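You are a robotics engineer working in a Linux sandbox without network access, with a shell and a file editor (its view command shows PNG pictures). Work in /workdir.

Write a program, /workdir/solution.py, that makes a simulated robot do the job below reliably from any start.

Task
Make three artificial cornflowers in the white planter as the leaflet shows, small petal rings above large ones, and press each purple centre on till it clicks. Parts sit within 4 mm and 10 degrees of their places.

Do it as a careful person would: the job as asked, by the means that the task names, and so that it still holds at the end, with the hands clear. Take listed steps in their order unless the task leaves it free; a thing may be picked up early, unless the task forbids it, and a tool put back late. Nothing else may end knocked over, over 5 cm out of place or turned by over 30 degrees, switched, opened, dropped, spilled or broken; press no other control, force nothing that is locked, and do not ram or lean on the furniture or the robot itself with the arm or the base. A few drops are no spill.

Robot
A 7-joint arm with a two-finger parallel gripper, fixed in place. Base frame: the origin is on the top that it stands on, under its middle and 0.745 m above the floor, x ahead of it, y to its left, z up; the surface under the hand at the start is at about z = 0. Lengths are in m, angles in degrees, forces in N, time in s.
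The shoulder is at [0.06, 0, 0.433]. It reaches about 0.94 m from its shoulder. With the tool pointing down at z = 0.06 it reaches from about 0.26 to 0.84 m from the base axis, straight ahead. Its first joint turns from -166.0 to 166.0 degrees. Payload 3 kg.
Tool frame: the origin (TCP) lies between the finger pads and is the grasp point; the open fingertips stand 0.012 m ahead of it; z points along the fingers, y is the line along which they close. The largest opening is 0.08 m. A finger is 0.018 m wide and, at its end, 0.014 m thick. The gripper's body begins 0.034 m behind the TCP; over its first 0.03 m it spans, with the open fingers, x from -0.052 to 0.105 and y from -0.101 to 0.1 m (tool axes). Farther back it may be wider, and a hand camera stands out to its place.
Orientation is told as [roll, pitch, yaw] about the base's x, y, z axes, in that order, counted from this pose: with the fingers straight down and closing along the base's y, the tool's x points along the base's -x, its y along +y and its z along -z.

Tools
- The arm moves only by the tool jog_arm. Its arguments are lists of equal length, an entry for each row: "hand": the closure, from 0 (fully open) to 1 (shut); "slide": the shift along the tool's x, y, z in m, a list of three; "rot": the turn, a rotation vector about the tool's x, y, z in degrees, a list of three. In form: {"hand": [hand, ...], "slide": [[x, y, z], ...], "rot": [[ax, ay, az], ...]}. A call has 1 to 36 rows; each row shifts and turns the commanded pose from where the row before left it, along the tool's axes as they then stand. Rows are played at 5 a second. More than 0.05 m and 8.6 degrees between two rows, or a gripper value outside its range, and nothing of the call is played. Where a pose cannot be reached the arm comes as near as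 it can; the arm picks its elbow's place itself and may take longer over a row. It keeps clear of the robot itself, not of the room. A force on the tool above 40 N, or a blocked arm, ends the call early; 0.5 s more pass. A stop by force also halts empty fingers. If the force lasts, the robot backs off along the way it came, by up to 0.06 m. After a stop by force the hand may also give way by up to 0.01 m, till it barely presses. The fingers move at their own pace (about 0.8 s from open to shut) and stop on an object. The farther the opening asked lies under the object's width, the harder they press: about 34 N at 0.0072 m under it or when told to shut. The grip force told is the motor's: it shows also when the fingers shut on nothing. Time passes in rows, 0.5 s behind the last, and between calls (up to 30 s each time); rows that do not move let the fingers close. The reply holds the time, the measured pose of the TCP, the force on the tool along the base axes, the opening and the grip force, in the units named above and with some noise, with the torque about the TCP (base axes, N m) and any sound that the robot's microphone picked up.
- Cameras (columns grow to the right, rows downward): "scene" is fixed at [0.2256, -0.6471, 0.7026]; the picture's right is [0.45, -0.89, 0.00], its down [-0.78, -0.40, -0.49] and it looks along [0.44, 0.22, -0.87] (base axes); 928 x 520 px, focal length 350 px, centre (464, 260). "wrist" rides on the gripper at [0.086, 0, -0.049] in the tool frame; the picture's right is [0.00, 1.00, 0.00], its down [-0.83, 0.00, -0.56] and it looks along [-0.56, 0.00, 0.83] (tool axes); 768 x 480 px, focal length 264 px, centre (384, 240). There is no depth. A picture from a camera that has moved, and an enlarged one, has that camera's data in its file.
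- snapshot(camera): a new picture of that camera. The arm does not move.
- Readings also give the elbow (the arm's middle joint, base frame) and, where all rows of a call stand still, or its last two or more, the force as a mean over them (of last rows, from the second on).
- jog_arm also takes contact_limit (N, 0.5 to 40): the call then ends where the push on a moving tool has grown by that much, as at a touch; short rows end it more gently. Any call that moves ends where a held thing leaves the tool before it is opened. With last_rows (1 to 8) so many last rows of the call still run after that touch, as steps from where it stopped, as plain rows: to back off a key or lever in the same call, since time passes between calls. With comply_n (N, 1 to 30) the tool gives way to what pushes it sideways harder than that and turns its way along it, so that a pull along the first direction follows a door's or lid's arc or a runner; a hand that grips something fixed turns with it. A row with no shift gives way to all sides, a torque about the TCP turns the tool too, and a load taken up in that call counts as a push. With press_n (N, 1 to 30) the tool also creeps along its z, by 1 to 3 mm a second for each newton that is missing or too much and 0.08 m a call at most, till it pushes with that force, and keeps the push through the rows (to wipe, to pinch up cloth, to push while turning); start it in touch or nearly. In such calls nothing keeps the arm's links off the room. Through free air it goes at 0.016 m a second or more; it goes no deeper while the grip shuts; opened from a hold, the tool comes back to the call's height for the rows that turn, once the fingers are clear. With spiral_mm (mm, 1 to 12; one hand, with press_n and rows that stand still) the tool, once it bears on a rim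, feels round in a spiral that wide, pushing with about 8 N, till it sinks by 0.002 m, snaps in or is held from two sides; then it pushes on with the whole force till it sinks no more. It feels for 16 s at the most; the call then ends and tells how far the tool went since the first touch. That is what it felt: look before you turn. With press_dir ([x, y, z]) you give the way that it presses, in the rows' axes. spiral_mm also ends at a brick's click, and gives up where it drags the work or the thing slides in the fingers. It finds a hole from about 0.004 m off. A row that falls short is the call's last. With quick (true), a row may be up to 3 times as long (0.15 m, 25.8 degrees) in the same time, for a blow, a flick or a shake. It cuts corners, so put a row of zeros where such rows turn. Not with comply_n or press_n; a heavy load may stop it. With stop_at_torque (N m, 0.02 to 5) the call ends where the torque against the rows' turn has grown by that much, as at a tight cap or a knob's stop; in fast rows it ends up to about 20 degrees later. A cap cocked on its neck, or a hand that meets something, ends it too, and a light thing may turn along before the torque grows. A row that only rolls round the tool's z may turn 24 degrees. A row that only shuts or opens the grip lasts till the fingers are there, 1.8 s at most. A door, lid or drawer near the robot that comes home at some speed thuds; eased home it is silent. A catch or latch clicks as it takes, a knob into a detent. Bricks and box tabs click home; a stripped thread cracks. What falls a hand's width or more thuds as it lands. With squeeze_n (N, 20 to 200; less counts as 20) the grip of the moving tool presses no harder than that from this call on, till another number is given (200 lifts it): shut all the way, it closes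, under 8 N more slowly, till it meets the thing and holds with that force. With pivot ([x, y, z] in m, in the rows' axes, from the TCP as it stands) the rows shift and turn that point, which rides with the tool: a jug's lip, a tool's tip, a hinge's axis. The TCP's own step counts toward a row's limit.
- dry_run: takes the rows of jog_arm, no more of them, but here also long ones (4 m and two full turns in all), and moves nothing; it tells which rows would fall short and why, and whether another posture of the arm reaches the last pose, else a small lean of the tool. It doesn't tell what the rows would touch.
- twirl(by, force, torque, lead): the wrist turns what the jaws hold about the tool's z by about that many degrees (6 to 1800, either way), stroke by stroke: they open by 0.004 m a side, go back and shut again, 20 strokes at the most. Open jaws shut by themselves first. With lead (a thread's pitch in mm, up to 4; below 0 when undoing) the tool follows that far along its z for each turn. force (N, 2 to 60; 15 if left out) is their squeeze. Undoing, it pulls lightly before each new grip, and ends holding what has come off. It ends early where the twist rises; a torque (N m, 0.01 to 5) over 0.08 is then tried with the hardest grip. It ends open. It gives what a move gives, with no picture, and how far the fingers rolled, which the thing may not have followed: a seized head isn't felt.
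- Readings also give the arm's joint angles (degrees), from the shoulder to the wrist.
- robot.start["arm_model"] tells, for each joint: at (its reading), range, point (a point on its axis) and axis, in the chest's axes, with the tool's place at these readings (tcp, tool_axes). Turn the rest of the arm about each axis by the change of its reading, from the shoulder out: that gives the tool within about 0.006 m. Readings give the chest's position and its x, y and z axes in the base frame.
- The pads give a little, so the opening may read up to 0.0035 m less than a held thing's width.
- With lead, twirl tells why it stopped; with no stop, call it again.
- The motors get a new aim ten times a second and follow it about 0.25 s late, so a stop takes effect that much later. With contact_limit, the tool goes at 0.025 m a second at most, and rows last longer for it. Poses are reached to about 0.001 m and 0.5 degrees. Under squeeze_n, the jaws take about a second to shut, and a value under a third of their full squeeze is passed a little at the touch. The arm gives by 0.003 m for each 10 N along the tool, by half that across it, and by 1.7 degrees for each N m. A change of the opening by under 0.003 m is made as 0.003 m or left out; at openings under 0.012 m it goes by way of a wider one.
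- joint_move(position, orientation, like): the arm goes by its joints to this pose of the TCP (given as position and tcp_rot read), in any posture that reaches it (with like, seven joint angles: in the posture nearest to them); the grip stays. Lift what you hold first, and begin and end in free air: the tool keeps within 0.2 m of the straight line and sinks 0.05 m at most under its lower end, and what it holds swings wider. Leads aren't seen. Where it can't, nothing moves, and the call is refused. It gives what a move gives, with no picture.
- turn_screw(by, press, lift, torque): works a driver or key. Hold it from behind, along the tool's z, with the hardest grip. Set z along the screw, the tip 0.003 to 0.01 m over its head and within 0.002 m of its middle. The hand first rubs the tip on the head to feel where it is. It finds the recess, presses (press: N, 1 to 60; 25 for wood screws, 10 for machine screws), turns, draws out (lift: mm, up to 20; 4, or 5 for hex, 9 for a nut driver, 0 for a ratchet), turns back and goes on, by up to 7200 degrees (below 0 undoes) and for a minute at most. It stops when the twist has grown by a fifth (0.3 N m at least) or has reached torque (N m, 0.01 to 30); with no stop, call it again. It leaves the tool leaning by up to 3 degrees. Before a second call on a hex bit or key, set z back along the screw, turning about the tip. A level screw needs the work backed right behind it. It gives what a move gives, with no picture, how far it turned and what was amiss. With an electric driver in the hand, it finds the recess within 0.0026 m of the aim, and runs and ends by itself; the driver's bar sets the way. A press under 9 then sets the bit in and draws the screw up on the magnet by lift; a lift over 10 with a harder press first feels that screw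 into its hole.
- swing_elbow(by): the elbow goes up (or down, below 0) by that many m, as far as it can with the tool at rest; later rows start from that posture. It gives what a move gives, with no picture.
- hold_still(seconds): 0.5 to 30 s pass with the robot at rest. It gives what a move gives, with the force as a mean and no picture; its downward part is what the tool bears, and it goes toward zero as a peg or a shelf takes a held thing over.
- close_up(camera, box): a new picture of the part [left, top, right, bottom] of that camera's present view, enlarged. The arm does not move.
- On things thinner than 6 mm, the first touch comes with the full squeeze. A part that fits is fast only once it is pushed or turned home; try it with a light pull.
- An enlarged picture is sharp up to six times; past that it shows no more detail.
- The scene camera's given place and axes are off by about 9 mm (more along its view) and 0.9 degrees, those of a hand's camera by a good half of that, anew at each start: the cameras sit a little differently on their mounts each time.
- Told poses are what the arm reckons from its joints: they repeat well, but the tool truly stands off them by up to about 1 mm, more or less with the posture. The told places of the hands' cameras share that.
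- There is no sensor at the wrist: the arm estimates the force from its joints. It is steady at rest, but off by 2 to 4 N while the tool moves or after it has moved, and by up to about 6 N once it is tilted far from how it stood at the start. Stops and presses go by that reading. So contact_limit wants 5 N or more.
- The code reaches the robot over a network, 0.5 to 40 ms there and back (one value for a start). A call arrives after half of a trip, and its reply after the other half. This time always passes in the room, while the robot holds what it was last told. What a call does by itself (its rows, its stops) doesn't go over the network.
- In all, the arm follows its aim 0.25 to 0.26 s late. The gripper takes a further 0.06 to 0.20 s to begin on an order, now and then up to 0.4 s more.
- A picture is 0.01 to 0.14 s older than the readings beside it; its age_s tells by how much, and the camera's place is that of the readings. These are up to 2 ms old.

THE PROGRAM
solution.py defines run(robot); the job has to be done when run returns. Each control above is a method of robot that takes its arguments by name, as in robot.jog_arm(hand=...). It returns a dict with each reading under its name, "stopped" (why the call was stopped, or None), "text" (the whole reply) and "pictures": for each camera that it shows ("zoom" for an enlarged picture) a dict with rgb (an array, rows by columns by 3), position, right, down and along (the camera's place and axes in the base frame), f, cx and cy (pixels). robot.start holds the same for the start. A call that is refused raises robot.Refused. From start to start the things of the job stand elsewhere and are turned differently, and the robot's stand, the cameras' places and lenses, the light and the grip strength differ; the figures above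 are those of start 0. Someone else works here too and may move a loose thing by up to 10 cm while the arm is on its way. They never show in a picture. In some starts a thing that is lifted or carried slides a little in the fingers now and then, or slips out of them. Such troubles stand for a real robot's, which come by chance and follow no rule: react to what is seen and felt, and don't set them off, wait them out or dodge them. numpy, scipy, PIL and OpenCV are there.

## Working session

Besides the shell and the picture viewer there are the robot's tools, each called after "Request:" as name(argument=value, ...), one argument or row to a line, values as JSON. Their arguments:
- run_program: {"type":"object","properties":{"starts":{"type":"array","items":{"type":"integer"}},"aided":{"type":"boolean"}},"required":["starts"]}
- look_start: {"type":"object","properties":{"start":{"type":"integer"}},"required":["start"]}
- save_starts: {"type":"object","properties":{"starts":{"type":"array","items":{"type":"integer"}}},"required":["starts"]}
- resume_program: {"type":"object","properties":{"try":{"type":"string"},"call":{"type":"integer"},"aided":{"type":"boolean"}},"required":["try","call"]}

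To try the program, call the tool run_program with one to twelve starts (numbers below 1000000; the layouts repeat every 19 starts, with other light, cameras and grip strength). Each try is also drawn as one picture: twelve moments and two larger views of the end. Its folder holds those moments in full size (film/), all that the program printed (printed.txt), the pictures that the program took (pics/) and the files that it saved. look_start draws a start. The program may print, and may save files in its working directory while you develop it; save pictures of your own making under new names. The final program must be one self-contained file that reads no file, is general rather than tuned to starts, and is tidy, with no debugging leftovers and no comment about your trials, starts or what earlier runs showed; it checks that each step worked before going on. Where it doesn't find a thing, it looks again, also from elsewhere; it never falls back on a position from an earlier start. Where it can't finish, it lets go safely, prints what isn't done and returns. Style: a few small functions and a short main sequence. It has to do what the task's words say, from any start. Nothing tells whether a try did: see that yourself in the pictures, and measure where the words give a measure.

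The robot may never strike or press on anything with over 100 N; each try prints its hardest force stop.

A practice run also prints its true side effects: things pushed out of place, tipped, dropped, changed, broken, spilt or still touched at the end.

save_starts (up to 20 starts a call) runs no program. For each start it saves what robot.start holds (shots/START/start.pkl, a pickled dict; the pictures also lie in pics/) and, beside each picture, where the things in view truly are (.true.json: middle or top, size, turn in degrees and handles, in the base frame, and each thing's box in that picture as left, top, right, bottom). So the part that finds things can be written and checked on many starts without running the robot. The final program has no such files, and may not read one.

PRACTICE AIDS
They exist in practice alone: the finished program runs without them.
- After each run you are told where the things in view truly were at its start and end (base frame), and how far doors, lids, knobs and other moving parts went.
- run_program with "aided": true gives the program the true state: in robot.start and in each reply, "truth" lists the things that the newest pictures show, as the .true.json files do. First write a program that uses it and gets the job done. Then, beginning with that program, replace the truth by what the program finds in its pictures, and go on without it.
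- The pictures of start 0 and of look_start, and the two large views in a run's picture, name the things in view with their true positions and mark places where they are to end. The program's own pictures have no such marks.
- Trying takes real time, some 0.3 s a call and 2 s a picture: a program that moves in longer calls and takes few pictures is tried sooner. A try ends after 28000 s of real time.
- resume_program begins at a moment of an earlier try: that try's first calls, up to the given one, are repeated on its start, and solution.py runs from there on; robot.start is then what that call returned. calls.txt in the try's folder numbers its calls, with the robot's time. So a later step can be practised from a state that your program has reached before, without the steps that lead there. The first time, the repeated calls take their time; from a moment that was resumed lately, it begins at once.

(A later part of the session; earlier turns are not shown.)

```bash
cd /workdir && cat p1.py p2.py
```

```text
"""Builds three cornflowers in the planter from the parts on the two boards, as the leaflet shows."""
from collections import namedtuple
from functools import lru_cache
from itertools import product

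import cv2
import numpy as np
from scipy import ndimage
from scipy.optimize import least_squares
from scipy.spatial import cKDTree
from scipy.spatial.transform import Rotation

MM = 0.001
UP = np.array([0., 0., 1.])
SHOULDER = np.array([.06, 0, .433])
TABLE = np.array([[-.04, -.59, .002], [.88, -.17, .19]])  # the room that is searched, and its cells
CELL = 3 * MM
PITCH, SOCKET_HEIGHT, BED = .092, .054, .049  # the planter's sockets, and the height of its bed
STEREO, HOVER = .032, .065  # half the way between two pictures; how far from a part they are taken
CAMERA = np.array([.086, 0, -.049])
CAMERA_AXES = Rotation.from_matrix([[0, -.8286, -.56], [1, 0, 0], [0, -.56, .8286]]).as_matrix()

# Hue from, hue to, least saturation.
COLOURS = {'green': (64, 160, .2), 'bright green': (68, 150, .3), 'yellow': (42, 64, .5), 'blue': (205, 258, .25),
           'pink': (318, 375, .3), 'purple': (262, 335, .15), 'cream': (22, 58, .15)}

# A pose is the middle of a thing's foot and its axes: z runs up its bore, x along its leaves.
Pose = namedtuple('Pose', 'p R')
# A shape (mm) has turned pieces, each a colour and a profile of (height, radius), a hold, the height at which the next
# part rests on it, how deep it is threaded before it is let go, and perhaps the edge of a leaf blade.
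Shape = namedtuple('Shape', 'name pieces hold seat depth blade', defaults=[None] * 4)
# The gripped point's height and width, how far it lies ahead of the TCP, and the hand's usual pitch; for a point off
# the axis also how far out it lies and how the hand is turned there.
Hold = namedtuple('Hold', 'height width ahead pitch out turn', defaults=[0, (0, 0, 0)])
Fit = namedtuple('Fit', 'pose score colour')
Part = namedtuple('Part', 'shape pose')
Blob = namedtuple('Blob', 'colour points')


def stem_shape(name, length, collar):
    profile = [(0, 0), (0, 1.4), (2, 2.6), (collar - 5, 2.6), (collar - 1, 5.2), (collar, 5.2), (collar, 2.6),
               (length - 2, 2.6), (length, 1.4), (length, 0)]
    return Shape(name, [('green', profile)], Hold(length - 27, 5.2, 0, -35), collar, 37)


def ring_shape(name, colour, hub, rim, radius, depth):
    pieces = [('green', [(0, 2.95), (0, 6.17), (hub, 6.17), (hub, 2.95)]),
              (colour, [(3, 6.1), (rim, radius), (rim, 0)])]
    return Shape(name, pieces, Hold(rim, 2 * radius + 2, 3.5, 0), hub, depth)


SHORT, LONG = stem_shape('short stem', 130, 60), stem_shape('long stem', 165, 82)
BLADE = [(6, .6, 2.9), (10, 4, 7.9), (15, 6.7, 13.7), (21, 7.9, 19.5), (27, 7.1, 24.3), (34, 4.3, 28.7), (41, .5, 31.6)]
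LEAF = Shape('leaf pair', [('green', [(0, 3.1), (0, 6.2), (14, 6.2), (14, 3.1)])], Hold(14, 12, 5.5, 0), 0, 36, BLADE)
BULB = [(0, 3), (0, 5.9), (3, 8), (6, 9.45), (10, 10.55), (14, 10.8), (19, 10.05), (24, 7.65), (24, 2.42)]
PIN = [(48.4, 2.42), (50.5, 1.15), (50.5, 0)]
CUP = Shape('cup', [('green', BULB + PIN)], Hold(38, 5, 0, 0), 24, 12)
LARGE_BLUE, LARGE_YELLOW = (ring_shape(f'large {c} ring', c, 9.2, 12.5, 26, 22) for c in ('blue', 'yellow'))
SMALL_BLUE, SMALL_YELLOW = (ring_shape(f'small {c} ring', c, 9.1, 13.5, 18, 12.5) for c in ('blue', 'yellow'))
BUD = ring_shape('pink bud ring', 'pink', 18.3, 22.5, 19, 22)
CENTRE = Shape('centre', [('purple', [(0, 2.8), (0, 6.95), (13.5, 6.95), (13.5, 6.3)]),
                          ('purple', [(15, 5.6), (17, 5.6), (17, 0)])], Hold(13, 13.5, 5.5, 0), 0, 5.5)
SOCKET = Shape('socket', [('cream', [(-.1, 8), (0, 8), (0, 5.2)])])
STEM_TIP = Shape('stem tip', [('green', [(-45, 2.6), (-2, 2.6), (0, 1.4), (0, 0)])])
SOCKET_DEPTH, CUP_DEPTH, BOARD = .0345, .013, .008

# The leaflet's steps as (flower, part), the flowers counted from the left, and each flower's leaves against the row.
STALKS = [(1, LONG), (2, SHORT), (0, SHORT), (0, LEAF), (1, LEAF), (2, LEAF)]
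HEADS = [(0, CUP), (1, CUP), (2, CUP), (0, LARGE_BLUE), (1, LARGE_YELLOW), (2, BUD), (0, SMALL_BLUE), (1, SMALL_YELLOW),
         (0, CENTRE), (1, CENTRE), (2, CENTRE)]
STEPS = STALKS + HEADS
LEAF_TURNS = (25, -15, 35)
# How far beside the measured post the hand aims, each time that a part has not gone on.
NUDGES = MM * np.array([(0, 0, 0), (0, 0, 0), (1.5, 0, 0), (-1.5, 0, 0)])
ATTEMPTS = 10
SHAPES = list({shape.name: shape for _, shape in STEPS}.values())


# ---------------------------------------------------------------- geometry

def unit(v):
    return v / np.maximum(np.linalg.norm(v, axis=-1, keepdims=True), 1e-12)


def rotation(angles):
    return Rotation.from_euler('xyz', angles, degrees=True).as_matrix()


def turned_by(vector):
    return Rotation.from_rotvec(vector).as_matrix()


def tool_axes(angles):
    return rotation(angles) @ np.diag([-1., 1., -1.])


def heading(v):
    return np.degrees(np.arctan2(v[1], v[0]))


def tilt(R):
    return np.degrees(np.arccos(np.clip(R[2, 2], -1, 1)))


def upright(p, yaw=0.):
    return Pose(np.array(p, float), rotation([0, 0, yaw]))


def compose(a, b):
    return Pose(a.p + a.R @ b.p, a.R @ b.R)


def inverse(a):
    return Pose(-a.R.T @ a.p, a.R.T)


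def along(pose, height):
    return pose.p + height * pose.R[:, 2]


def shifted(pose, by):
    return Pose(pose.p + by, pose.R)


def backed(tool, by):
    return shifted(tool, -by * tool.R[:, 2])


def spun(pose, angle):
    return Pose(pose.p, pose.R @ rotation([0, 0, angle]))


def between(a, b, step):
    """Poses on the straight way from a to b, a step and 7 degrees apart at the most."""
    turn = Rotation.from_matrix(a.R.T @ b.R).as_rotvec()
    count = int(max(np.linalg.norm(b.p - a.p) / step, np.linalg.norm(turn) / np.radians(7))) + 1
    return [Pose(a.p + s * (b.p - a.p), a.R @ turned_by(s * turn)) for s in np.arange(1, count + 1) / count]


def grid(*axes):
    return np.array(list(product(*axes)), float)


def is_stem(shape):
    return shape.name in (SHORT.name, LONG.name)


def height_of(shape):
    return max([z for _, profile in shape.pieces for z, _ in profile] + [z for _, _, z in shape.blade or []]) * MM


def surface(shape, pose):
    """Points all over the shape, about 5 mm apart."""
    points = [(sx * x, sy * y, z) for x, y, z in shape.blade or [] for sx in (-1, 1) for sy in (-1, 1)]
    for _, profile in shape.pieces:
        for a, b in zip(profile, profile[1:]):
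            for z, r in np.linspace(a, b, int(np.hypot(a[0] - b[0], a[1] - b[1]) / 5) + 1, endpoint=False):
                angles = np.linspace(0, 2 * np.pi, int(r) + 2, endpoint=False)
                points += [(r * np.cos(t), r * np.sin(t), z) for t in angles]
    return pose.p + np.array(points) * MM @ pose.R.T


# ---------------------------------------------------------------- seeing

class View:
    """A picture of the hand's camera, with the camera's measured mounting error taken out."""

    def __init__(self, picture, mount):
        axes = Rotation.from_matrix(np.array([picture[k] for k in ('right', 'down', 'along')]).T).as_matrix()
        self.eye = picture['position'] + axes @ mount[:3]
        self.axes = axes @ turned_by(mount[3:])
        self.f, self.middle = picture['f'], np.array([picture['cx'], picture['cy']]) - .5
        self.rgb = cv2.GaussianBlur(picture['rgb'].astype('f4'), (0, 0), .8)

    def pixels(self, points):
        d = (points - self.eye) @ self.axes
        return self.middle + self.f * d[..., :2] / np.maximum(d[..., 2:], 1e-4)

    def sees(self, points, margin=3):
        uv = self.pixels(points)
        return ((uv > margin) & (uv < np.array(self.rgb.shape[1::-1]) - margin)).all(-1)

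    def sample(self, image, points):
        uv = self.pixels(points).astype('f4')
        return cv2.remap(image, uv[..., 0], uv[..., 1], cv2.INTER_LINEAR, borderMode=cv2.BORDER_REPLICATE)

    @lru_cache(14)
    def mask(self, colour):
        hsv = cv2.cvtColor(cv2.GaussianBlur(self.rgb, (0, 0), .8) + 3, cv2.COLOR_RGB2HSV)
        low, high, least = COLOURS[colour]
        off = np.abs((hsv[..., 0] - (low + high) / 2 + 180) % 360 - 180)
        return np.clip(((high - low) / 2 - off) / 8 + .5, 0, 1) * np.clip((hsv[..., 1] - least) / .12 + .5, 0, 1)

    @lru_cache(14)
    def edges(self, blur):
        """Cosine and sine of twice the direction across the edge at each pixel; short where there is none."""
        soft = cv2.GaussianBlur(np.sqrt(self.rgb), (0, 0), blur) * blur / 8
        gx, gy = cv2.Sobel(soft, -1, 1, 0), cv2.Sobel(soft, -1, 0, 1)
        both = np.dstack([(gx * gx - gy * gy).sum(2), 2 * (gx * gy).sum(2)])
        return both / ((gx * gx + gy * gy).sum(2, keepdims=True) + .1 ** 2)


def turned_edges(profile, eye):
    """Rows (point, outward normal, tangent, 1 for silhouette or 0 for crease) of what an eye sees of a turned piece."""
    zr = np.array(profile, float) * MM
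    normals = unit(np.diff(zr, axis=0) * [1, -1])[:, ::-1]
    reach, toward, rows = np.hypot(*eye[:2]), np.arctan2(eye[1], eye[0]), []

    def add(z, r, angle, normal, tangent, outer):
        z, r, angle = np.broadcast_arrays(z, r, angle + toward)
        out, round_ = np.c_[np.cos(angle), np.sin(angle), 0 * z], np.c_[-np.sin(angle), np.cos(angle), 0 * z]
        run = round_ if tangent is None else tangent[1] * out + tangent[0] * UP
        rows.append(np.c_[r[:, None] * out + z[:, None] * UP, normal[1] * out + normal[0] * UP, run, outer + 0 * z])

    for a, b, normal in zip(zr, zr[1:], normals):
        cosine = (a[1] - normal[0] * (eye[2] - a[0]) / normal[1]) / reach if abs(normal[1]) > .01 else 9
        if abs(cosine) < 1:
            count = int(np.clip(np.linalg.norm(b - a) / MM, 1, 30))
            z, r = (a + (b - a) * (np.arange(count)[:, None] + .5) / count).T
            for side in (-1, 1):
                add(z, r, side * np.arccos(cosine), normal, b - a, 1)
    for i, (z, r) in enumerate(zr):
        pair = normals[[max(i - 1, 0), min(i, len(normals) - 1)]]
        if r == 0 or pair[0, 1] * pair[1, 0] < pair[0, 0] * pair[1, 1] - 1e-9:
            continue
        angle = np.linspace(-np.pi, np.pi, int(np.clip(6 * r / MM, 12, 48)), endpoint=False)
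        faces = np.sum([n[1] * (reach * np.cos(angle) - r) + n[0] * (eye[2] - z) > 0 for n in pair], axis=0)
        add(z, r, angle[faces == 1], pair.sum(0), None, 1)
        if pair[0] @ pair[1] < .5 or i in (0, len(normals)):
            add(z, r, angle[faces == 2], (0, 1), None, 0)
    return np.vstack(rows)


def blade_edges(blade):
    """The same rows for both edges of both leaf blades."""
    edge = np.array(blade) * MM
    rows = np.array([[*(a + share * (b - a)), 0, 1, 0, *(b - a), 1]
                     for share in (.2, .5, .8) for a, b in zip(edge, edge[1:])])
    return np.vstack([rows * ([sx, sy, 1] * 3 + [1]) for sx in (-1, 1) for sy in (-1, 1)])


def outline(shape, pose, eye):
    """For each piece: its colour, edge points, their outward directions as seen, and which of them are silhouette."""
    local = pose.R.T @ (eye - pose.p)
    pieces = [(colour, turned_edges(profile, local)) for colour, profile in shape.pieces]
    for colour, rows in pieces + ([('green', blade_edges(shape.blade))] if shape.blade else []):
        out = unit(np.cross(rows[:, 6:9], rows[:, :3] - local))
        out *= np.where((out * rows[:, 3:6]).sum(1, keepdims=True) < 0, -1, 1)
        yield colour, pose.p + rows[:, :3] @ pose.R.T, out @ pose.R.T, rows[:, 9] > 0


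def match(shape, pose, views, shifts, gap=1.2 * MM):
    """For each shift of the pose: how well the shape's colours end at its outline, and how well edges run along it."""
    colours, edges = [], []
    for view in views:
        blur = max(1, round(.35 * gap * view.f / np.linalg.norm(pose.p - view.eye)))
        for colour, points, out, outer in outline(shape, pose, view.eye):
            moved, mask = shifts[:, None] + points, view.mask(colour)
            colours.append((view.sample(mask, moved - gap * out) - view.sample(mask, moved + gap * out))[:, outer])
            if colour == shape.pieces[0][0]:
                u, v = unit(view.pixels(points + MM * out) - view.pixels(points)).T
                edges.append((view.sample(view.edges(blur), moved) * np.c_[u * u - v * v, 2 * u * v]).sum(2))
    return np.hstack(colours).mean(1), np.hstack(edges).mean(1)


def edge_offsets(shape, pose, view, reach):
    """Edge points, their directions, how far along these the picture's edge lies, and how clear it is."""
    steps = np.arange(-reach - .3 * MM, reach + .31 * MM, .05 * MM)
    blur = max(1.5, .5 * np.linalg.norm(pose.p - view.eye) / view.f / (.05 * MM))
    for colour, points, out, outer in outline(shape, pose, view.eye):
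        if colour != shape.pieces[0][0]:
            continue
        line = points[:, None] + steps[:, None] * out[:, None]
        seen = np.sqrt(view.sample(view.rgb, line))
        slope = np.linalg.norm(ndimage.gaussian_filter1d(seen, blur, axis=1, order=1, mode='nearest'), axis=2) * blur
        peak = (slope >= np.roll(slope, 1, 1)) & (slope >= np.roll(slope, -1, 1)) & (np.abs(steps) <= reach)
        fall = -20 * ndimage.gaussian_filter1d(view.sample(view.mask(colour), line), 8, axis=1, order=1, mode='nearest')
        belief = np.where(outer[:, None], np.clip(.5 + fall, .1, 1), .6) / (1 + (steps / reach) ** 2)
        merit = peak * np.tanh(slope / .15) * belief
        yield points, out, steps[merit.argmax(1)], merit.max(1) * view.sees(points)


def refine(shape, pose, views, prior, spread):
    """Moves the pose onto the edges in the views, held to the prior by its spread; gives the share of edges met too."""
    spring = np.kron(np.eye(2), prior.R.T) / np.array(spread)[:, None]
    stiff, pivot = spring.T @ spring, height_of(shape) / 2
    for reach in np.array([2.5, 2, 1.5, 1, .7, .5]) * MM:
        edges = [edge for view in views for edge in edge_offsets(shape, pose, view, reach)]
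        points, out, offset, merit = map(np.concatenate, zip(*edges))
        middle = along(pose, pivot)
        rows = np.c_[out, np.cross(points - middle, out)]
        back = np.r_[along(prior, pivot) - middle, Rotation.from_matrix(prior.R @ pose.R.T).as_rotvec()]
        step = np.zeros(6)
        for _ in range(6):
            weight = merit / (1 + ((rows @ step - offset) / (.25 * reach)) ** 2) / (.5 * MM) ** 2
            step = np.linalg.solve((rows.T * weight) @ rows + stiff, (rows.T * weight) @ offset + stiff @ back)
        R = turned_by(step[3:]) @ pose.R
        pose = Pose(middle + step[:3] - pivot * R[:, 2], R)
    return pose, np.mean((np.abs(rows @ step - offset) < .3 * MM) & (merit > .1))


def fit(shape, guess, views, reach, turn):
    """The pose near the guess that the views show best; reach (mm) and turn (degrees) go by the guess's axes."""
    reach, found = np.array(reach) * MM, []
    steps = [np.linspace(-r, r, 2 * int(r / (1.5 * MM)) + 1) if r >= 1.5 * MM else [0] for r in reach]
    shifts = grid(*steps) @ guess.R.T
    if turn[2] > 45:
        spins = [spun(guess, spin) for spin in range(-90, 90, 5)]
        guess = max(spins, key=lambda pose: sum(match(shape, pose, views, shifts)).max())
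    score = sum(match(shape, guess, views, shifts)) - .05 * np.sum((shifts @ guess.R / reach) ** 2, axis=1)
    for _ in range(3):
        shift = shifts[score.argmax()]
        score[np.linalg.norm(shifts - shift, axis=1) < 2.5 * MM] = -9
        pose, met = refine(shape, Pose(guess.p + shift, guess.R), views, guess, np.r_[reach, np.radians(turn)] / 2)
        colour, edge = match(shape, pose, views, np.zeros((1, 3)), .8 * MM)
        found.append(Fit(pose, (met + colour[0] + edge[0]) / 3, colour[0]))
    return max(found, key=lambda f: f.score)


# ---------------------------------------------------------------- the arm

class Trouble(Exception):
    """A step went wrong and has to be begun anew."""


def hand_boxes(opening):
    """Opposite corners, in the tool frame, of both fingertips, both fingers, palm, back, camera and wrist."""
    w = opening / 2
    return np.array([[(-.009, w, -.012), (.009, w + .014, .012)], [(-.009, -w - .014, -.012), (.009, -w, .012)],
                     [(-.01, w, -.036), (.01, w + .028, -.012)], [(-.01, -w - .028, -.036), (.01, -w, -.012)],
                     [(-.028, -.104, -.12), (.028, .104, -.036)], [(-.054, -.035, -.1), (0, .035, -.036)],
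                     [(0, -.024, -.11), (.106, .024, -.035)], [(-.075, -.075, -.33), (.075, .075, -.11)]])


def lowest(tool, boxes):
    return tool.p[2] + (boxes * tool.R[2]).min(1).sum(1).min()


def wrist_of(tool):
    """Where the wrist joint is: behind the hand and to the side of the base."""
    z = tool.R[:, 2]
    return tool.p - .21 * z + .088 * unit(np.cross(z, np.cross((SHOULDER - tool.p) * [1, 1, 0], z)))


def clearance(tool, opening, points):
    """The least gap between the points and the hand or the wrist joint."""
    boxes, local = hand_boxes(opening), (points[:, None] - tool.p) @ tool.R
    gaps = np.linalg.norm(np.maximum(np.maximum(boxes[:, 0] - local, local - boxes[:, 1]), 0), axis=2)
    return min(gaps.min(), np.linalg.norm(points - wrist_of(tool), axis=1).min() - .055)


def facing(tool, point, least=4):
    """The tool's pose shifted on the level till the camera sees the point well, clear of the fingers."""
    eye = tool.p + tool.R @ CAMERA
    x, _, z = tool.R.T @ (point - eye)
    angle = np.clip(np.arctan2(-x, z), np.radians(least), np.radians(40))
    ray = tool.R @ [-np.sin(angle), 0, np.cos(angle)]
    return shifted(tool, point - eye - ray * (point[2] - eye[2]) / ray[2])


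def looking_down(tool):
    """The tool's pose with the fingers turned to within 40 degrees of straight down."""
    over = np.radians(max(140 - tilt(tool.R), 0))
    return Pose(tool.p, turned_by(over * unit(np.cross(UP, tool.R[:, 2]))) @ tool.R)


class Arm:
    def __init__(self, robot):
        self.robot, self.reading, self.model = robot, robot.start, robot.start['arm_model']
        self.closure, self.mount, self.clicked, self.misses = 0., np.zeros(6), False, 0
        self.part = self.held = None

    @property
    def pose(self):
        return Pose(np.array(self.reading['position'], float), tool_axes(self.reading['tcp_rot']))

    def moved(self, joints):
        """How the first joints, at these angles, move the link behind them from where the model has it."""
        pose, count = Pose(np.array(self.robot.start['chest position'], float), np.eye(3)), len(joints)
        turns = np.array(self.model['axis'][:count]) * (joints - self.model['at'][:count])[:, None]
        for R, point in zip(Rotation.from_rotvec(turns, degrees=True).as_matrix(), np.array(self.model['point'])):
            pose = compose(pose, Pose(point - R @ point, R))
        return pose

    def forward(self, joints):
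        return compose(self.moved(joints), Pose(np.array(self.model['tcp']), np.array(self.model['tool_axes']).T))

    def clear_of(self, tool, obstacles):
        """Joint angles for the pose if the forearm's end, which bulges along the wrist's axis, has room; else None."""
        joints = self.joints_for(tool)
        if joints is not None:
            link = self.moved(joints[:5])
            balls = link.p + (self.model['point'][5] + np.outer([0, .04, .08], self.model['axis'][5])) @ link.R.T
            if min(balls[:, 2].min(), np.linalg.norm(obstacles[:, None] - balls, axis=2).min()) > .06:
                return joints

    def joints_for(self, tool):
        """Joint angles for the pose with the elbow up and the forearm unrolled; None unless well within reach."""
        def miss(q):
            pose, over = self.forward(q), q[6] - np.clip(q[6], low[6] + 7, high[6] - 7)
            return np.r_[(pose.p - tool.p) / MM, 100 * (pose.R - tool.R).ravel(), q[2] / 40, q[4] / 120, over]
        if np.linalg.norm(wrist_of(tool) - SHOULDER) > .73:
            return None
        bearing, (low, high) = heading(tool.p - SHOULDER), np.array(self.model['range']).T
        roll = (bearing - heading(tool.R[:, 1]) + 270 - (low[6] + high[6]) / 2) % 360 - 180 + (low[6] + high[6]) / 2
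        solved = least_squares(miss, [bearing, 20, 0, 130, 0, 40, roll], method='lm', max_nfev=300)
        q, reached = solved.x, np.abs(solved.fun[:12]).max() < .5
        if reached and (q > low + 3).all() and (q < high - 2).all() and abs(q[2]) < 28 and q[3] > 31:
            return q

    def note(self, reading):
        """Takes in a reply: listens for a click, and notices when the held part is gone."""
        self.reading, text = reading, reading['text']
        sounds = [line for line in text.split('\n') if line.startswith('heard')]
        self.clicked |= any('snap' in sound or 'click' in sound for sound in sounds)
        if self.part and (reading['width'] < min(.4 * self.part.hold.width * MM, .002) or 'left the tool' in text):
            name, self.part = self.part.name, None
            raise Trouble(f'the {name} slipped out of the fingers')

    def follow(self, poses, **options):
        """Moves the tool through the poses, one in each row; tells whether it went all the way."""
        steps = [compose(inverse(a), b) for a, b in zip([self.pose] + poses, poses)]
        rows = np.round([[step.p, Rotation.from_matrix(step.R).as_rotvec(degrees=True)] for step in steps], 8)
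        for first in range(0, len(rows), 36):
            slide, rot = rows[first:first + 36].swapaxes(0, 1).tolist()
            self.note(self.robot.jog_arm(hand=[self.closure] * len(rot), slide=slide, rot=rot, **options))
            if self.reading['stopped']:
                return False
        return np.linalg.norm(self.pose.p - poses[-1].p) < .006

    def go(self, goal, step=.04, rest=1, **options):
        return self.follow(between(self.pose, goal, step) + [goal] * rest, **options)

    def creep(self, goal, step=.003, limit=7):
        """Moves slowly and stops at a touch."""
        return self.go(goal, step, rest=0, contact_limit=limit)

    def settle(self, goal, point=(0, 0, 0)):
        """Corrects the last millimetre, so that the point of the tool frame is where the goal has it."""
        for _ in range(3):
            error = goal.p + goal.R @ point - self.pose.p - self.pose.R @ point
            if np.linalg.norm(error) > .3 * MM:
                self.go(shifted(self.pose, error), .002)

    def grip(self, opening):
        self.closure = float(np.clip(1 - opening / .08, 0, 1))
        self.note(self.robot.jog_arm(hand=[self.closure] * 2, slide=[[0, 0, 0]] * 2, rot=[[0, 0, 0]] * 2, squeeze_n=20))

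    def wait(self):
        self.note(self.robot.hold_still(seconds=.5))

    def swing(self, goal, splits=2):
        """Goes by the joints through free air, in halves if the whole way is refused."""
        joints = self.joints_for(goal)
        if joints is None:
            raise Trouble('a pose is out of reach')
        angles = Rotation.from_matrix(goal.R @ np.diag([-1., 1., -1.])).as_euler('xyz', degrees=True).tolist()
        try:
            self.note(self.robot.joint_move(position=goal.p.tolist(), orientation=angles, like=joints.tolist()))
        except self.robot.Refused as refusal:
            if not splits:
                raise Trouble(str(refusal))
            half = self.forward((joints + self.reading['joint angles']) / 2)
            self.swing(self.above(half, min(self.underside(self.pose), self.underside(goal))), splits - 1)
            self.swing(goal, splits - 1)
        if self.reading['stopped']:
            raise Trouble('the arm was stopped on its way')

    def underside(self, tool):
        """The height of the lowest point of the hand and of what it holds."""
        low = lowest(tool, hand_boxes(.08))
        return min(low, surface(self.part, compose(tool, self.held))[:, 2].min()) if self.part else low

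    def above(self, tool, level):
        """The tool's pose raised till all is over the level, and drawn toward mid reach as far as the arm needs it."""
        tool = shifted(tool, max(level - self.underside(tool), 0) * UP)
        out = (tool.p - SHOULDER) * [1, 1, 0]
        for share in np.linspace(0, 1, 13):
            pose = shifted(tool, share * (.52 * unit(out) - out))
            if self.joints_for(pose) is not None:
                return pose
        return tool

    def reaches_over(self, tool, level):
        return self.joints_for(self.above(tool, level)) is not None

    def travel(self, goal, level):
        """Rises over the level, crosses, and stops over the goal."""
        if self.underside(self.pose) < level - .005:
            self.go(self.above(self.pose, level), rest=0)
        goal = self.above(goal, level)
        if np.linalg.norm(goal.p - self.pose.p) < .15 and np.trace(goal.R.T @ self.pose.R) > 2.9:
            self.go(goal, .02)
        else:
            self.swing(goal)

    def zoom(self, box):
        return View(self.robot.close_up(camera='wrist', box=list(map(float, box)))['pictures']['zoom'], self.mount)

    def look(self, points, margin):
        """A picture of the hand's camera, enlarged to just take in the points and the margin round them."""
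        axes, size = self.pose.R @ CAMERA_AXES, np.array([384., 240.])
        d = (points - self.pose.p - self.pose.R @ CAMERA) @ axes - self.mount[:3]
        d[:, 2] = np.maximum(d[:, 2], .02)
        corners = np.vstack([size + 264 * (d[:, :2] + side * margin) / d[:, 2:] for side in (-1, 1)])
        low, high = corners.min(0), corners.max(0)
        half = size * np.clip(((high - low) / 2 / size).max(), 1 / 6, .99)
        middle = np.clip((low + high) / 2, half, 2 * size - half)
        return self.zoom(np.r_[middle - half, middle + half])

    def measure(self, shape, guess, reach, turn):
        """Fits the shape to two pictures, taken from either side of where the tool stands."""
        stand, views = self.pose, []
        for side in (-1, 1):
            self.go(shifted(stand, side * STEREO * stand.R[:, 1]), .02, rest=2)
            views.append(self.look(surface(shape, guess), max(reach) * MM + .004))
        return fit(shape, guess, views, reach, turn)
```

```bash
cd /workdir && cat p3.py
```

```text
# ---------------------------------------------------------------- finding things

STATIONS = [Pose(np.array([x, y, .36]), tool_axes([0, pitch, yaw])) for x, y, yaw, pitch in (
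    (.42, -.38, 90, 12), (.64, -.37, 90, 12), (.66, -.32, -80, 10), (.46, -.33, -90, 10), (.25, -.36, -80, 10),
    (.28, -.38, 90, 8), (.22, -.44, 100, -12), (.1, -.38, 90, 8), (.04, -.44, 80, -12))]
SURVEY_LEVEL = .29
# The hand's yaw, pitch and height over the planter for measuring the camera.
SIGHTS = [(135, 0, .15), (80, 25, .2), (40, -20, .16), (10, 25, .15), (-30, 0, .2), (-60, 30, .15), (-100, 0, .15)]
# The room behind the work, where the leaflet leans, and the robot's own foot.
BACK = grid(np.arange(.26, .77, .02), np.arange(0, .31, .02)) @ [[1, 0, 0], [0, .5, .866]] + [0, -.2, 0]
FOOT = [(.11 * np.cos(t), .11 * np.sin(t), z) for t, z in grid(np.arange(0, 6.3, .2), np.arange(0, .4, .03))]
FIXTURES = np.vstack([BACK, FOOT])


def find_planter(view):
    """The three sockets of the dark bed in a white rim that the view shows, from left (-x) to right."""
    px = 2 * MM
    x, y = np.meshgrid(np.arange(-70, 71) * px, np.arange(-20, 21) * px)
    model = (np.abs(x) > .133) | (np.abs(y) > .033) | (np.hypot((x + PITCH / 2) % PITCH - PITCH / 2, y) < .008)
    light, best = np.log(view.rgb.mean(2) + 10), (.4, None)
    square = np.stack(np.meshgrid(np.arange(-190, 191) * px, np.arange(-150, 151) * px, [0.]), -1)[:, :, 0]
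    for yaw in range(-90, 90, 2):
        plane = square @ rotation([0, 0, yaw]).T + [*TABLE.mean(0)[:2], SOCKET_HEIGHT]
        scores = cv2.matchTemplate(view.sample(light, plane), model.astype('f4'), cv2.TM_CCOEFF_NORMED)
        _, score, _, (i, j) = cv2.minMaxLoc(scores)
        if score > best[0]:
            best = score, row_of(plane[j + 20, i + 70], rotation([0, 0, yaw])[:, 0])
    return best[1]


def row_of(middle, direction):
    return middle + np.outer([-PITCH, 0, PITCH], unit(direction))


def sight_sockets(arm, sockets):
    """For each stand over the planter: the camera's pose, the joints, which sockets it sees and in which directions."""
    for yaw, pitch, height in SIGHTS:
        arm.travel(Pose(sockets[1] + height * UP, tool_axes([0, pitch, yaw])), .185)
        arm.wait()
        view, rays = arm.look(sockets, .03), {}
        for i, socket in enumerate(sockets):
            guesses = [upright(socket + nearer * unit(view.eye - socket)) for nearer in (-.016, 0, .016)]
            rough = [fit(SOCKET, guess, [view], [24, 24, .01], [.01] * 3).pose for guess in guesses]
            pose, met = max((refine(SOCKET, r, [view], r, [.02] * 3 + [1e-4] * 3) for r in rough), key=lambda r: r[1])
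            if met > .7:
                rays[i] = unit(pose.p - view.eye) @ view.axes
        joints = np.array(arm.reading['joint angles'])
        yield Pose(view.eye, view.axes), joints, list(rays), np.reshape(list(rays.values()), (-1, 3))


def calibrate(arm, sockets):
    """Measures how the camera sits on the hand, and the sockets with it; None if the pictures disagree."""
    arm.mount = np.zeros(6)
    sights = list(sight_sockets(arm, sockets))

    def miss(row, mount, joint_errors=np.zeros(7)):
        gaps, mounting = [], Pose(mount[:3], turned_by(mount[3:]))
        for camera, joints, seen, rays in sights:
            error = compose(arm.forward(joints + np.degrees(joint_errors)), inverse(arm.forward(joints)))
            camera = compose(error, compose(camera, mounting))
            gaps.append(np.cross(rays @ camera.R.T, row_of(row[:3], row[3:])[seen] - camera.p).ravel() / MM)
        return np.hstack(gaps + [25 * mount[:3], 15 * mount[3:], 50 * joint_errors, np.linalg.norm(row[3:]) - 1])
    options, row = dict(x_scale=MM, loss='soft_l1', f_scale=.2), np.r_[sockets[1], unit(sockets[2] - sockets[0])]
    solved = least_squares(lambda x: miss(x[:6], x[6:12], x[12:]), np.r_[row, np.zeros(13)], **options)
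    if sum(len(seen) for _, _, seen, _ in sights) >= 12 and np.sort(np.abs(solved.fun))[-3] < .8:
        arm.mount = solved.x[6:12]
        row = least_squares(miss, row, args=(arm.mount,), **options).x
        return row_of(row[:3], row[3:] * [1, 1, 0])


def locate_planter(arm, bench):
    """Looks for the planter from one station after the other; the first time, it measures the camera on it too."""
    for stand in STATIONS:
        arm.travel(stand, max(bench.level(), SURVEY_LEVEL))
        arm.wait()
        sockets = find_planter(arm.zoom([4, 2, 764, 477]))
        if sockets is not None and bench.sockets is None:
            sockets = calibrate(arm, sockets)
        elif sockets is not None:
            sockets[:, 2], view = bench.sockets[:, 2], arm.look(sockets, .04)
            fits = [fit(SOCKET, upright(socket), [view], [7, 7, .01], [.01] * 3) for socket in sockets]
            sockets = np.array([f.pose.p if f.score > .4 else socket for f, socket in zip(fits, sockets)])
            moved = np.median(np.linalg.norm(sockets - bench.sockets, axis=1)) > .0025
            sockets = row_of(sockets.mean(0), sockets[2] - sockets[0]) if moved else bench.sockets
        if sockets is not None:
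            bench.sockets = sockets
            return
    raise Trouble('the planter is not to be seen')


def in_planter(points, sockets):
    """Which points lie in the planter or in the room that its flowers take."""
    local = (points - sockets[1]) @ rotation([0, 0, heading(sockets[2] - sockets[0])])
    x, y, z = np.abs(local[..., 0]), np.abs(local[..., 1]), local[..., 2]
    off = np.hypot(np.minimum(x, np.abs(x - PITCH)), y)
    return (x < .14) & (y < .04) & (points[..., 2] < BED) | (off < .009) | (off < .05) & (z > .024)


def unhidden(view, things):
    """255 at the view's pixels that none of the things, each a set of points, covers; else 0."""
    free = np.full(view.rgb.shape[:2], 255, 'u1')
    for points in things:
        if view.sees(points, -200).all():
            cv2.fillConvexPoly(free, cv2.convexHull(view.pixels(points).astype('i4')), 0)
    return cv2.erode(free, np.ones((5, 5)))


def carve(views, bench):
    """Blobs of space that have a part's colour in the views from all round and are no known part, the largest first."""
    colours, known = ('bright green', 'yellow', 'blue', 'pink', 'purple'), [surface(*part) for part in bench.known()]
    planter = np.vstack([bench.rim(), bench.rim() * [1, 1, 0]])
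    maps = [np.dstack([cv2.dilate(255 * view.mask(c), np.ones((3, 3))) for c in colours]
                      + [unhidden(view, known), unhidden(view, known + [planter])]).astype('u1') for view in views]
    floor = np.stack(np.meshgrid(*[np.arange(a, b, CELL) for a, b in TABLE.T[:2]], [0.]), -1)[:, :, 0]
    heights, solid, blobs = np.arange(*TABLE[:, 2], CELL), [], []
    for z in heights:
        cells, votes, count = floor + z * UP, 0, 0
        for view, layers in zip(views, maps):
            ray, shown = cells - view.eye, view.sample(layers, cells)
            steep = np.hypot(ray[..., 0], ray[..., 1]) < -1.6 * ray[..., 2]
            seen = view.sees(cells) & steep & (shown[..., -1 if z < BED else -2] > 0)
            votes, count = votes + seen[..., None] * shown[..., :-2] / 255, count + seen[..., None]
        solid.append((votes > np.maximum(.72 * count, 2.2)) & ~in_planter(cells, bench.sockets)[..., None])
    for k, colour in enumerate(colours):
        labels, _ = ndimage.label(np.array(solid)[..., k], np.ones((3, 3, 3)))
        for layer, row, column in ndimage.value_indices(labels, ignore_value=0).values():
            if len(layer) >= 15 and heights[layer.min()] < .1:
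                blobs.append(Blob(colour.split()[-1], floor[row, column] + heights[layer, None] * UP))
    return sorted(blobs, key=lambda blob: -len(blob.points))


def on_board(pose):
    return tilt(pose.R) < 8 and abs(pose.p[2] - BOARD) < .004


def turn_reach(shape):
    """How far a standing part may be turned from its guess, in degrees: stems lean in their rail, leaves point."""
    return [4, 4, .5] if is_stem(shape) else [1.5, 1.5, 8 if shape.blade else .5]


def likeness(shape, pose, views, reach=0, gap=1.6 * MM):
    """How well the shape matches the nearest views that show all of it, each of which may be a little out; at which
    shift of up to reach steps it does so; and those views."""
    points, steps = surface(shape, pose), np.arange(-reach - 1, reach + 2) * 1.6 * MM
    near = sorted((v for v in views if v.sees(points).all()), key=lambda v: np.linalg.norm(v.eye - pose.p))[:6]
    if len(near) < 2:
        return 0, pose, near
    shifts = grid(steps, steps, [0])
    scores = np.array([sum(match(shape, pose, [view], shifts, gap)).reshape(len(steps), -1) / 2 for view in near])
    score = (.3 * scores + .7 * ndimage.maximum_filter(scores, (1, 3, 3))).mean(0)
    return score.max(), shifted(pose, shifts[score.argmax()]), near


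def standing_at(blob):
    """An upright pose on the board, in the blob's middle and along its length."""
    middle = np.median(blob.points[:, :2], 0)
    return upright([*middle, BOARD], heading(np.linalg.svd(blob.points[:, :2] - middle, full_matrices=False)[2][0]))


def standing_part(blob, views):
    """The part that stands upright on its board where the blob is, or None."""
    found, heights = [(.45, None)], blob.points[:, 2] - BOARD
    for shape in SHAPES:
        if shape.pieces[-1][0] != blob.colour or not heights.min() < height_of(shape) < 3 * heights.max():
            continue
        score, pose, near = likeness(shape, standing_at(blob), views, 9, 2 * MM)
        if score > .25:
            pose = refine(shape, pose, near, pose, [.002, .002, .0003, *np.radians(turn_reach(shape)) / 2])[0]
            found.append((likeness(shape, pose, near)[0] * (1.08 if shape is LONG else 1), Part(shape, pose)))
    return max(found, key=lambda f: f[0])[1]


def nearness(view, blob, known):
    """An image that is 1 on the blob's colour and falls off round it; it counts for less where known parts are."""
    mask, scale = view.mask(blob.colour), MM * view.f / np.linalg.norm(view.eye - blob.points[0])
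    away = cv2.distanceTransform((mask < .5).astype('u1'), cv2.DIST_L2, 3) / scale
    weight = np.where(unhidden(view, known), 1, .6).astype('f4')
    return weight * (cv2.GaussianBlur(mask, (0, 0), scale) + 2 * np.exp(-away / 10)) / 3


def swarm(shape, blob, views, known, rng, count=2400):
    """Poses that keep the shape inside its colour in all views, bred from random ones through the blob."""
    local, maps = surface(shape, upright([0, 0, 0])), [nearness(view, blob, known) for view in views]
    middle = local.mean(0)
    local = rng.permutation(local - middle)[:90]
    turns, best = Rotation.from_quat(rng.normal(size=(count, 4))), np.full(count, -np.inf)
    p, R = rng.choice(blob.points, count) - turns.apply(rng.choice(local, count)), turns.as_matrix()
    for step in np.geomspace(.01, .0006, 60):
        new_p = p + step * rng.normal(size=p.shape)
        new_R = turned_by(step / np.abs(local).max() * rng.normal(size=p.shape)) @ R
        points = new_p[:, None] + local @ new_R.swapaxes(1, 2)
        sunk = np.maximum(-points[..., 2].min(1), 0)
        score = np.mean([view.sample(image, points).mean(1) for view, image in zip(views, maps)], 0) - 30 * sunk
        better = score > best
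        p[better], R[better], best[better] = new_p[better], new_R[better], score[better]
        keep = np.argsort(-best)[:max(int(.93 * len(best)), 100)]
        p, R, best = p[keep], R[keep], best[keep]
    return [Pose(a - b @ middle, b) for a, b in zip(p, R)]


def lying_fit(shape, blob, views, known):
    """The shape's best fit to the blob's views in any orientation."""
    rng, shifts, half = np.random.default_rng(0), grid(*[range(-4, 5, 2)] * 3) * MM, height_of(shape) / 2

    def scored(pose, turn=np.zeros(3)):
        R = pose.R @ turned_by(turn)
        pose = Pose(along(pose, half) - half * R[:, 2], R)
        score = sum(match(shape, pose, views, shifts, 1.6 * MM))
        return score.max(), shifted(pose, shifts[score.argmax()])
    tries = [scored(pose) for pose in swarm(shape, blob, views, known, rng)]
    level = upright(along(max(tries, key=lambda t: t[0])[1], half) - half * UP)
    for lean, way in np.radians(grid([45, 90, 135, 180], range(0, 360, 15))):
        tries.append(scored(level, lean * np.array([np.cos(way), np.sin(way), 0])))
    for angle in np.array([.006, .005, .004, .003, .002]) / max(2 * half, .02):
        tries = sorted(tries, key=lambda t: -t[0])[:12]
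        tries += [scored(pose, angle * rng.normal(size=3)) for _, pose in tries for _ in range(6)]
    poses = [pose for _, pose in sorted(tries, key=lambda t: -t[0])[:4]]
    poses += [scored(pose, [np.pi, 0, 0])[1] for pose in poses[:2]]
    fits = [fit(shape, pose, views, [3] * 3, [20, 20, 20 if shape.blade else .5]) for pose in poses]
    fallen = max(fits, key=lambda f: f.score)
    standing = fit(shape, standing_at(blob), views, [10, 10, 1], turn_reach(shape))
    return fallen if fallen.score > standing.score + .03 else standing


def close_views(arm, bench, points, margin):
    """Enlarged pictures of the points from all sides that the arm reaches."""
    middle, level, views = np.median(points, 0), bench.level(), []
    for yaw in (150, 90, 30, -30, -90, -150):
        for pitch, angle in ((0, 26), (0, 40), (-12, 40), (0, 4)):
            stand = facing(Pose(middle * [1, 1, 0] + (level + .02) * UP, tool_axes([0, pitch, yaw])), middle, angle)
            if clearance(stand, .08, FIXTURES) > .01 and arm.clear_of(stand, FIXTURES) is not None:
                arm.travel(stand, level)
                arm.wait()
                views.append(arm.look(points, margin))
                break
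    return views


def overlaps(part, others):
    middle = surface(*part).mean(0)
    return any(other.shape is part.shape and np.linalg.norm(surface(*other).mean(0) - middle) < .008 for other in others)


def lying_part(arm, bench, shape, blobs):
    """Looks closely at the blobs that might be the shape, and gives the part or None."""
    size = np.ptp(surface(shape, upright([0, 0, 0])), axis=0).max()
    blobs = [(b, np.ptp(b.points[:, :2], axis=0).max()) for b in blobs if b.colour == shape.pieces[-1][0]]
    for blob, extent in [(b, extent) for b, extent in blobs if extent < 1.5 * size + .03][:4]:
        views = close_views(arm, bench, blob.points, .015 + .7 * max(size - extent, 0))
        found = len(views) > 1 and lying_fit(shape, blob, views, [surface(*part) for part in bench.known()])
        if found and found.score > .37 and not overlaps(Part(shape, found.pose), bench.parts):
            p, R = found.pose
            return Part(shape, Pose(p, R if shape.blade else rotation([0, tilt(R), heading(R[:, 2])])))


def survey(arm, bench):
    """Finds all loose parts anew: first those on the boards, then any that are still missing."""
    views = []
    for stand in STATIONS:
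        arm.travel(stand, max(bench.level(), SURVEY_LEVEL))
        arm.wait()
        views += [arm.zoom([0, 40, 416, 300]), arm.zoom([352, 40, 768, 300])]
    bench.parts = [part for part in bench.parts if on_board(part.pose) and likeness(*part, views)[0] > .45]
    for blob in carve(views, bench):
        if all(np.linalg.norm(surface(*part) - np.median(blob.points, 0), axis=1).min() > .016 for part in bench.parts):
            bench.parts += filter(None, [standing_part(blob, views)])
    for shape in bench.missing():
        bench.parts += filter(None, [lying_part(arm, bench, shape, carve(views, bench))])
```

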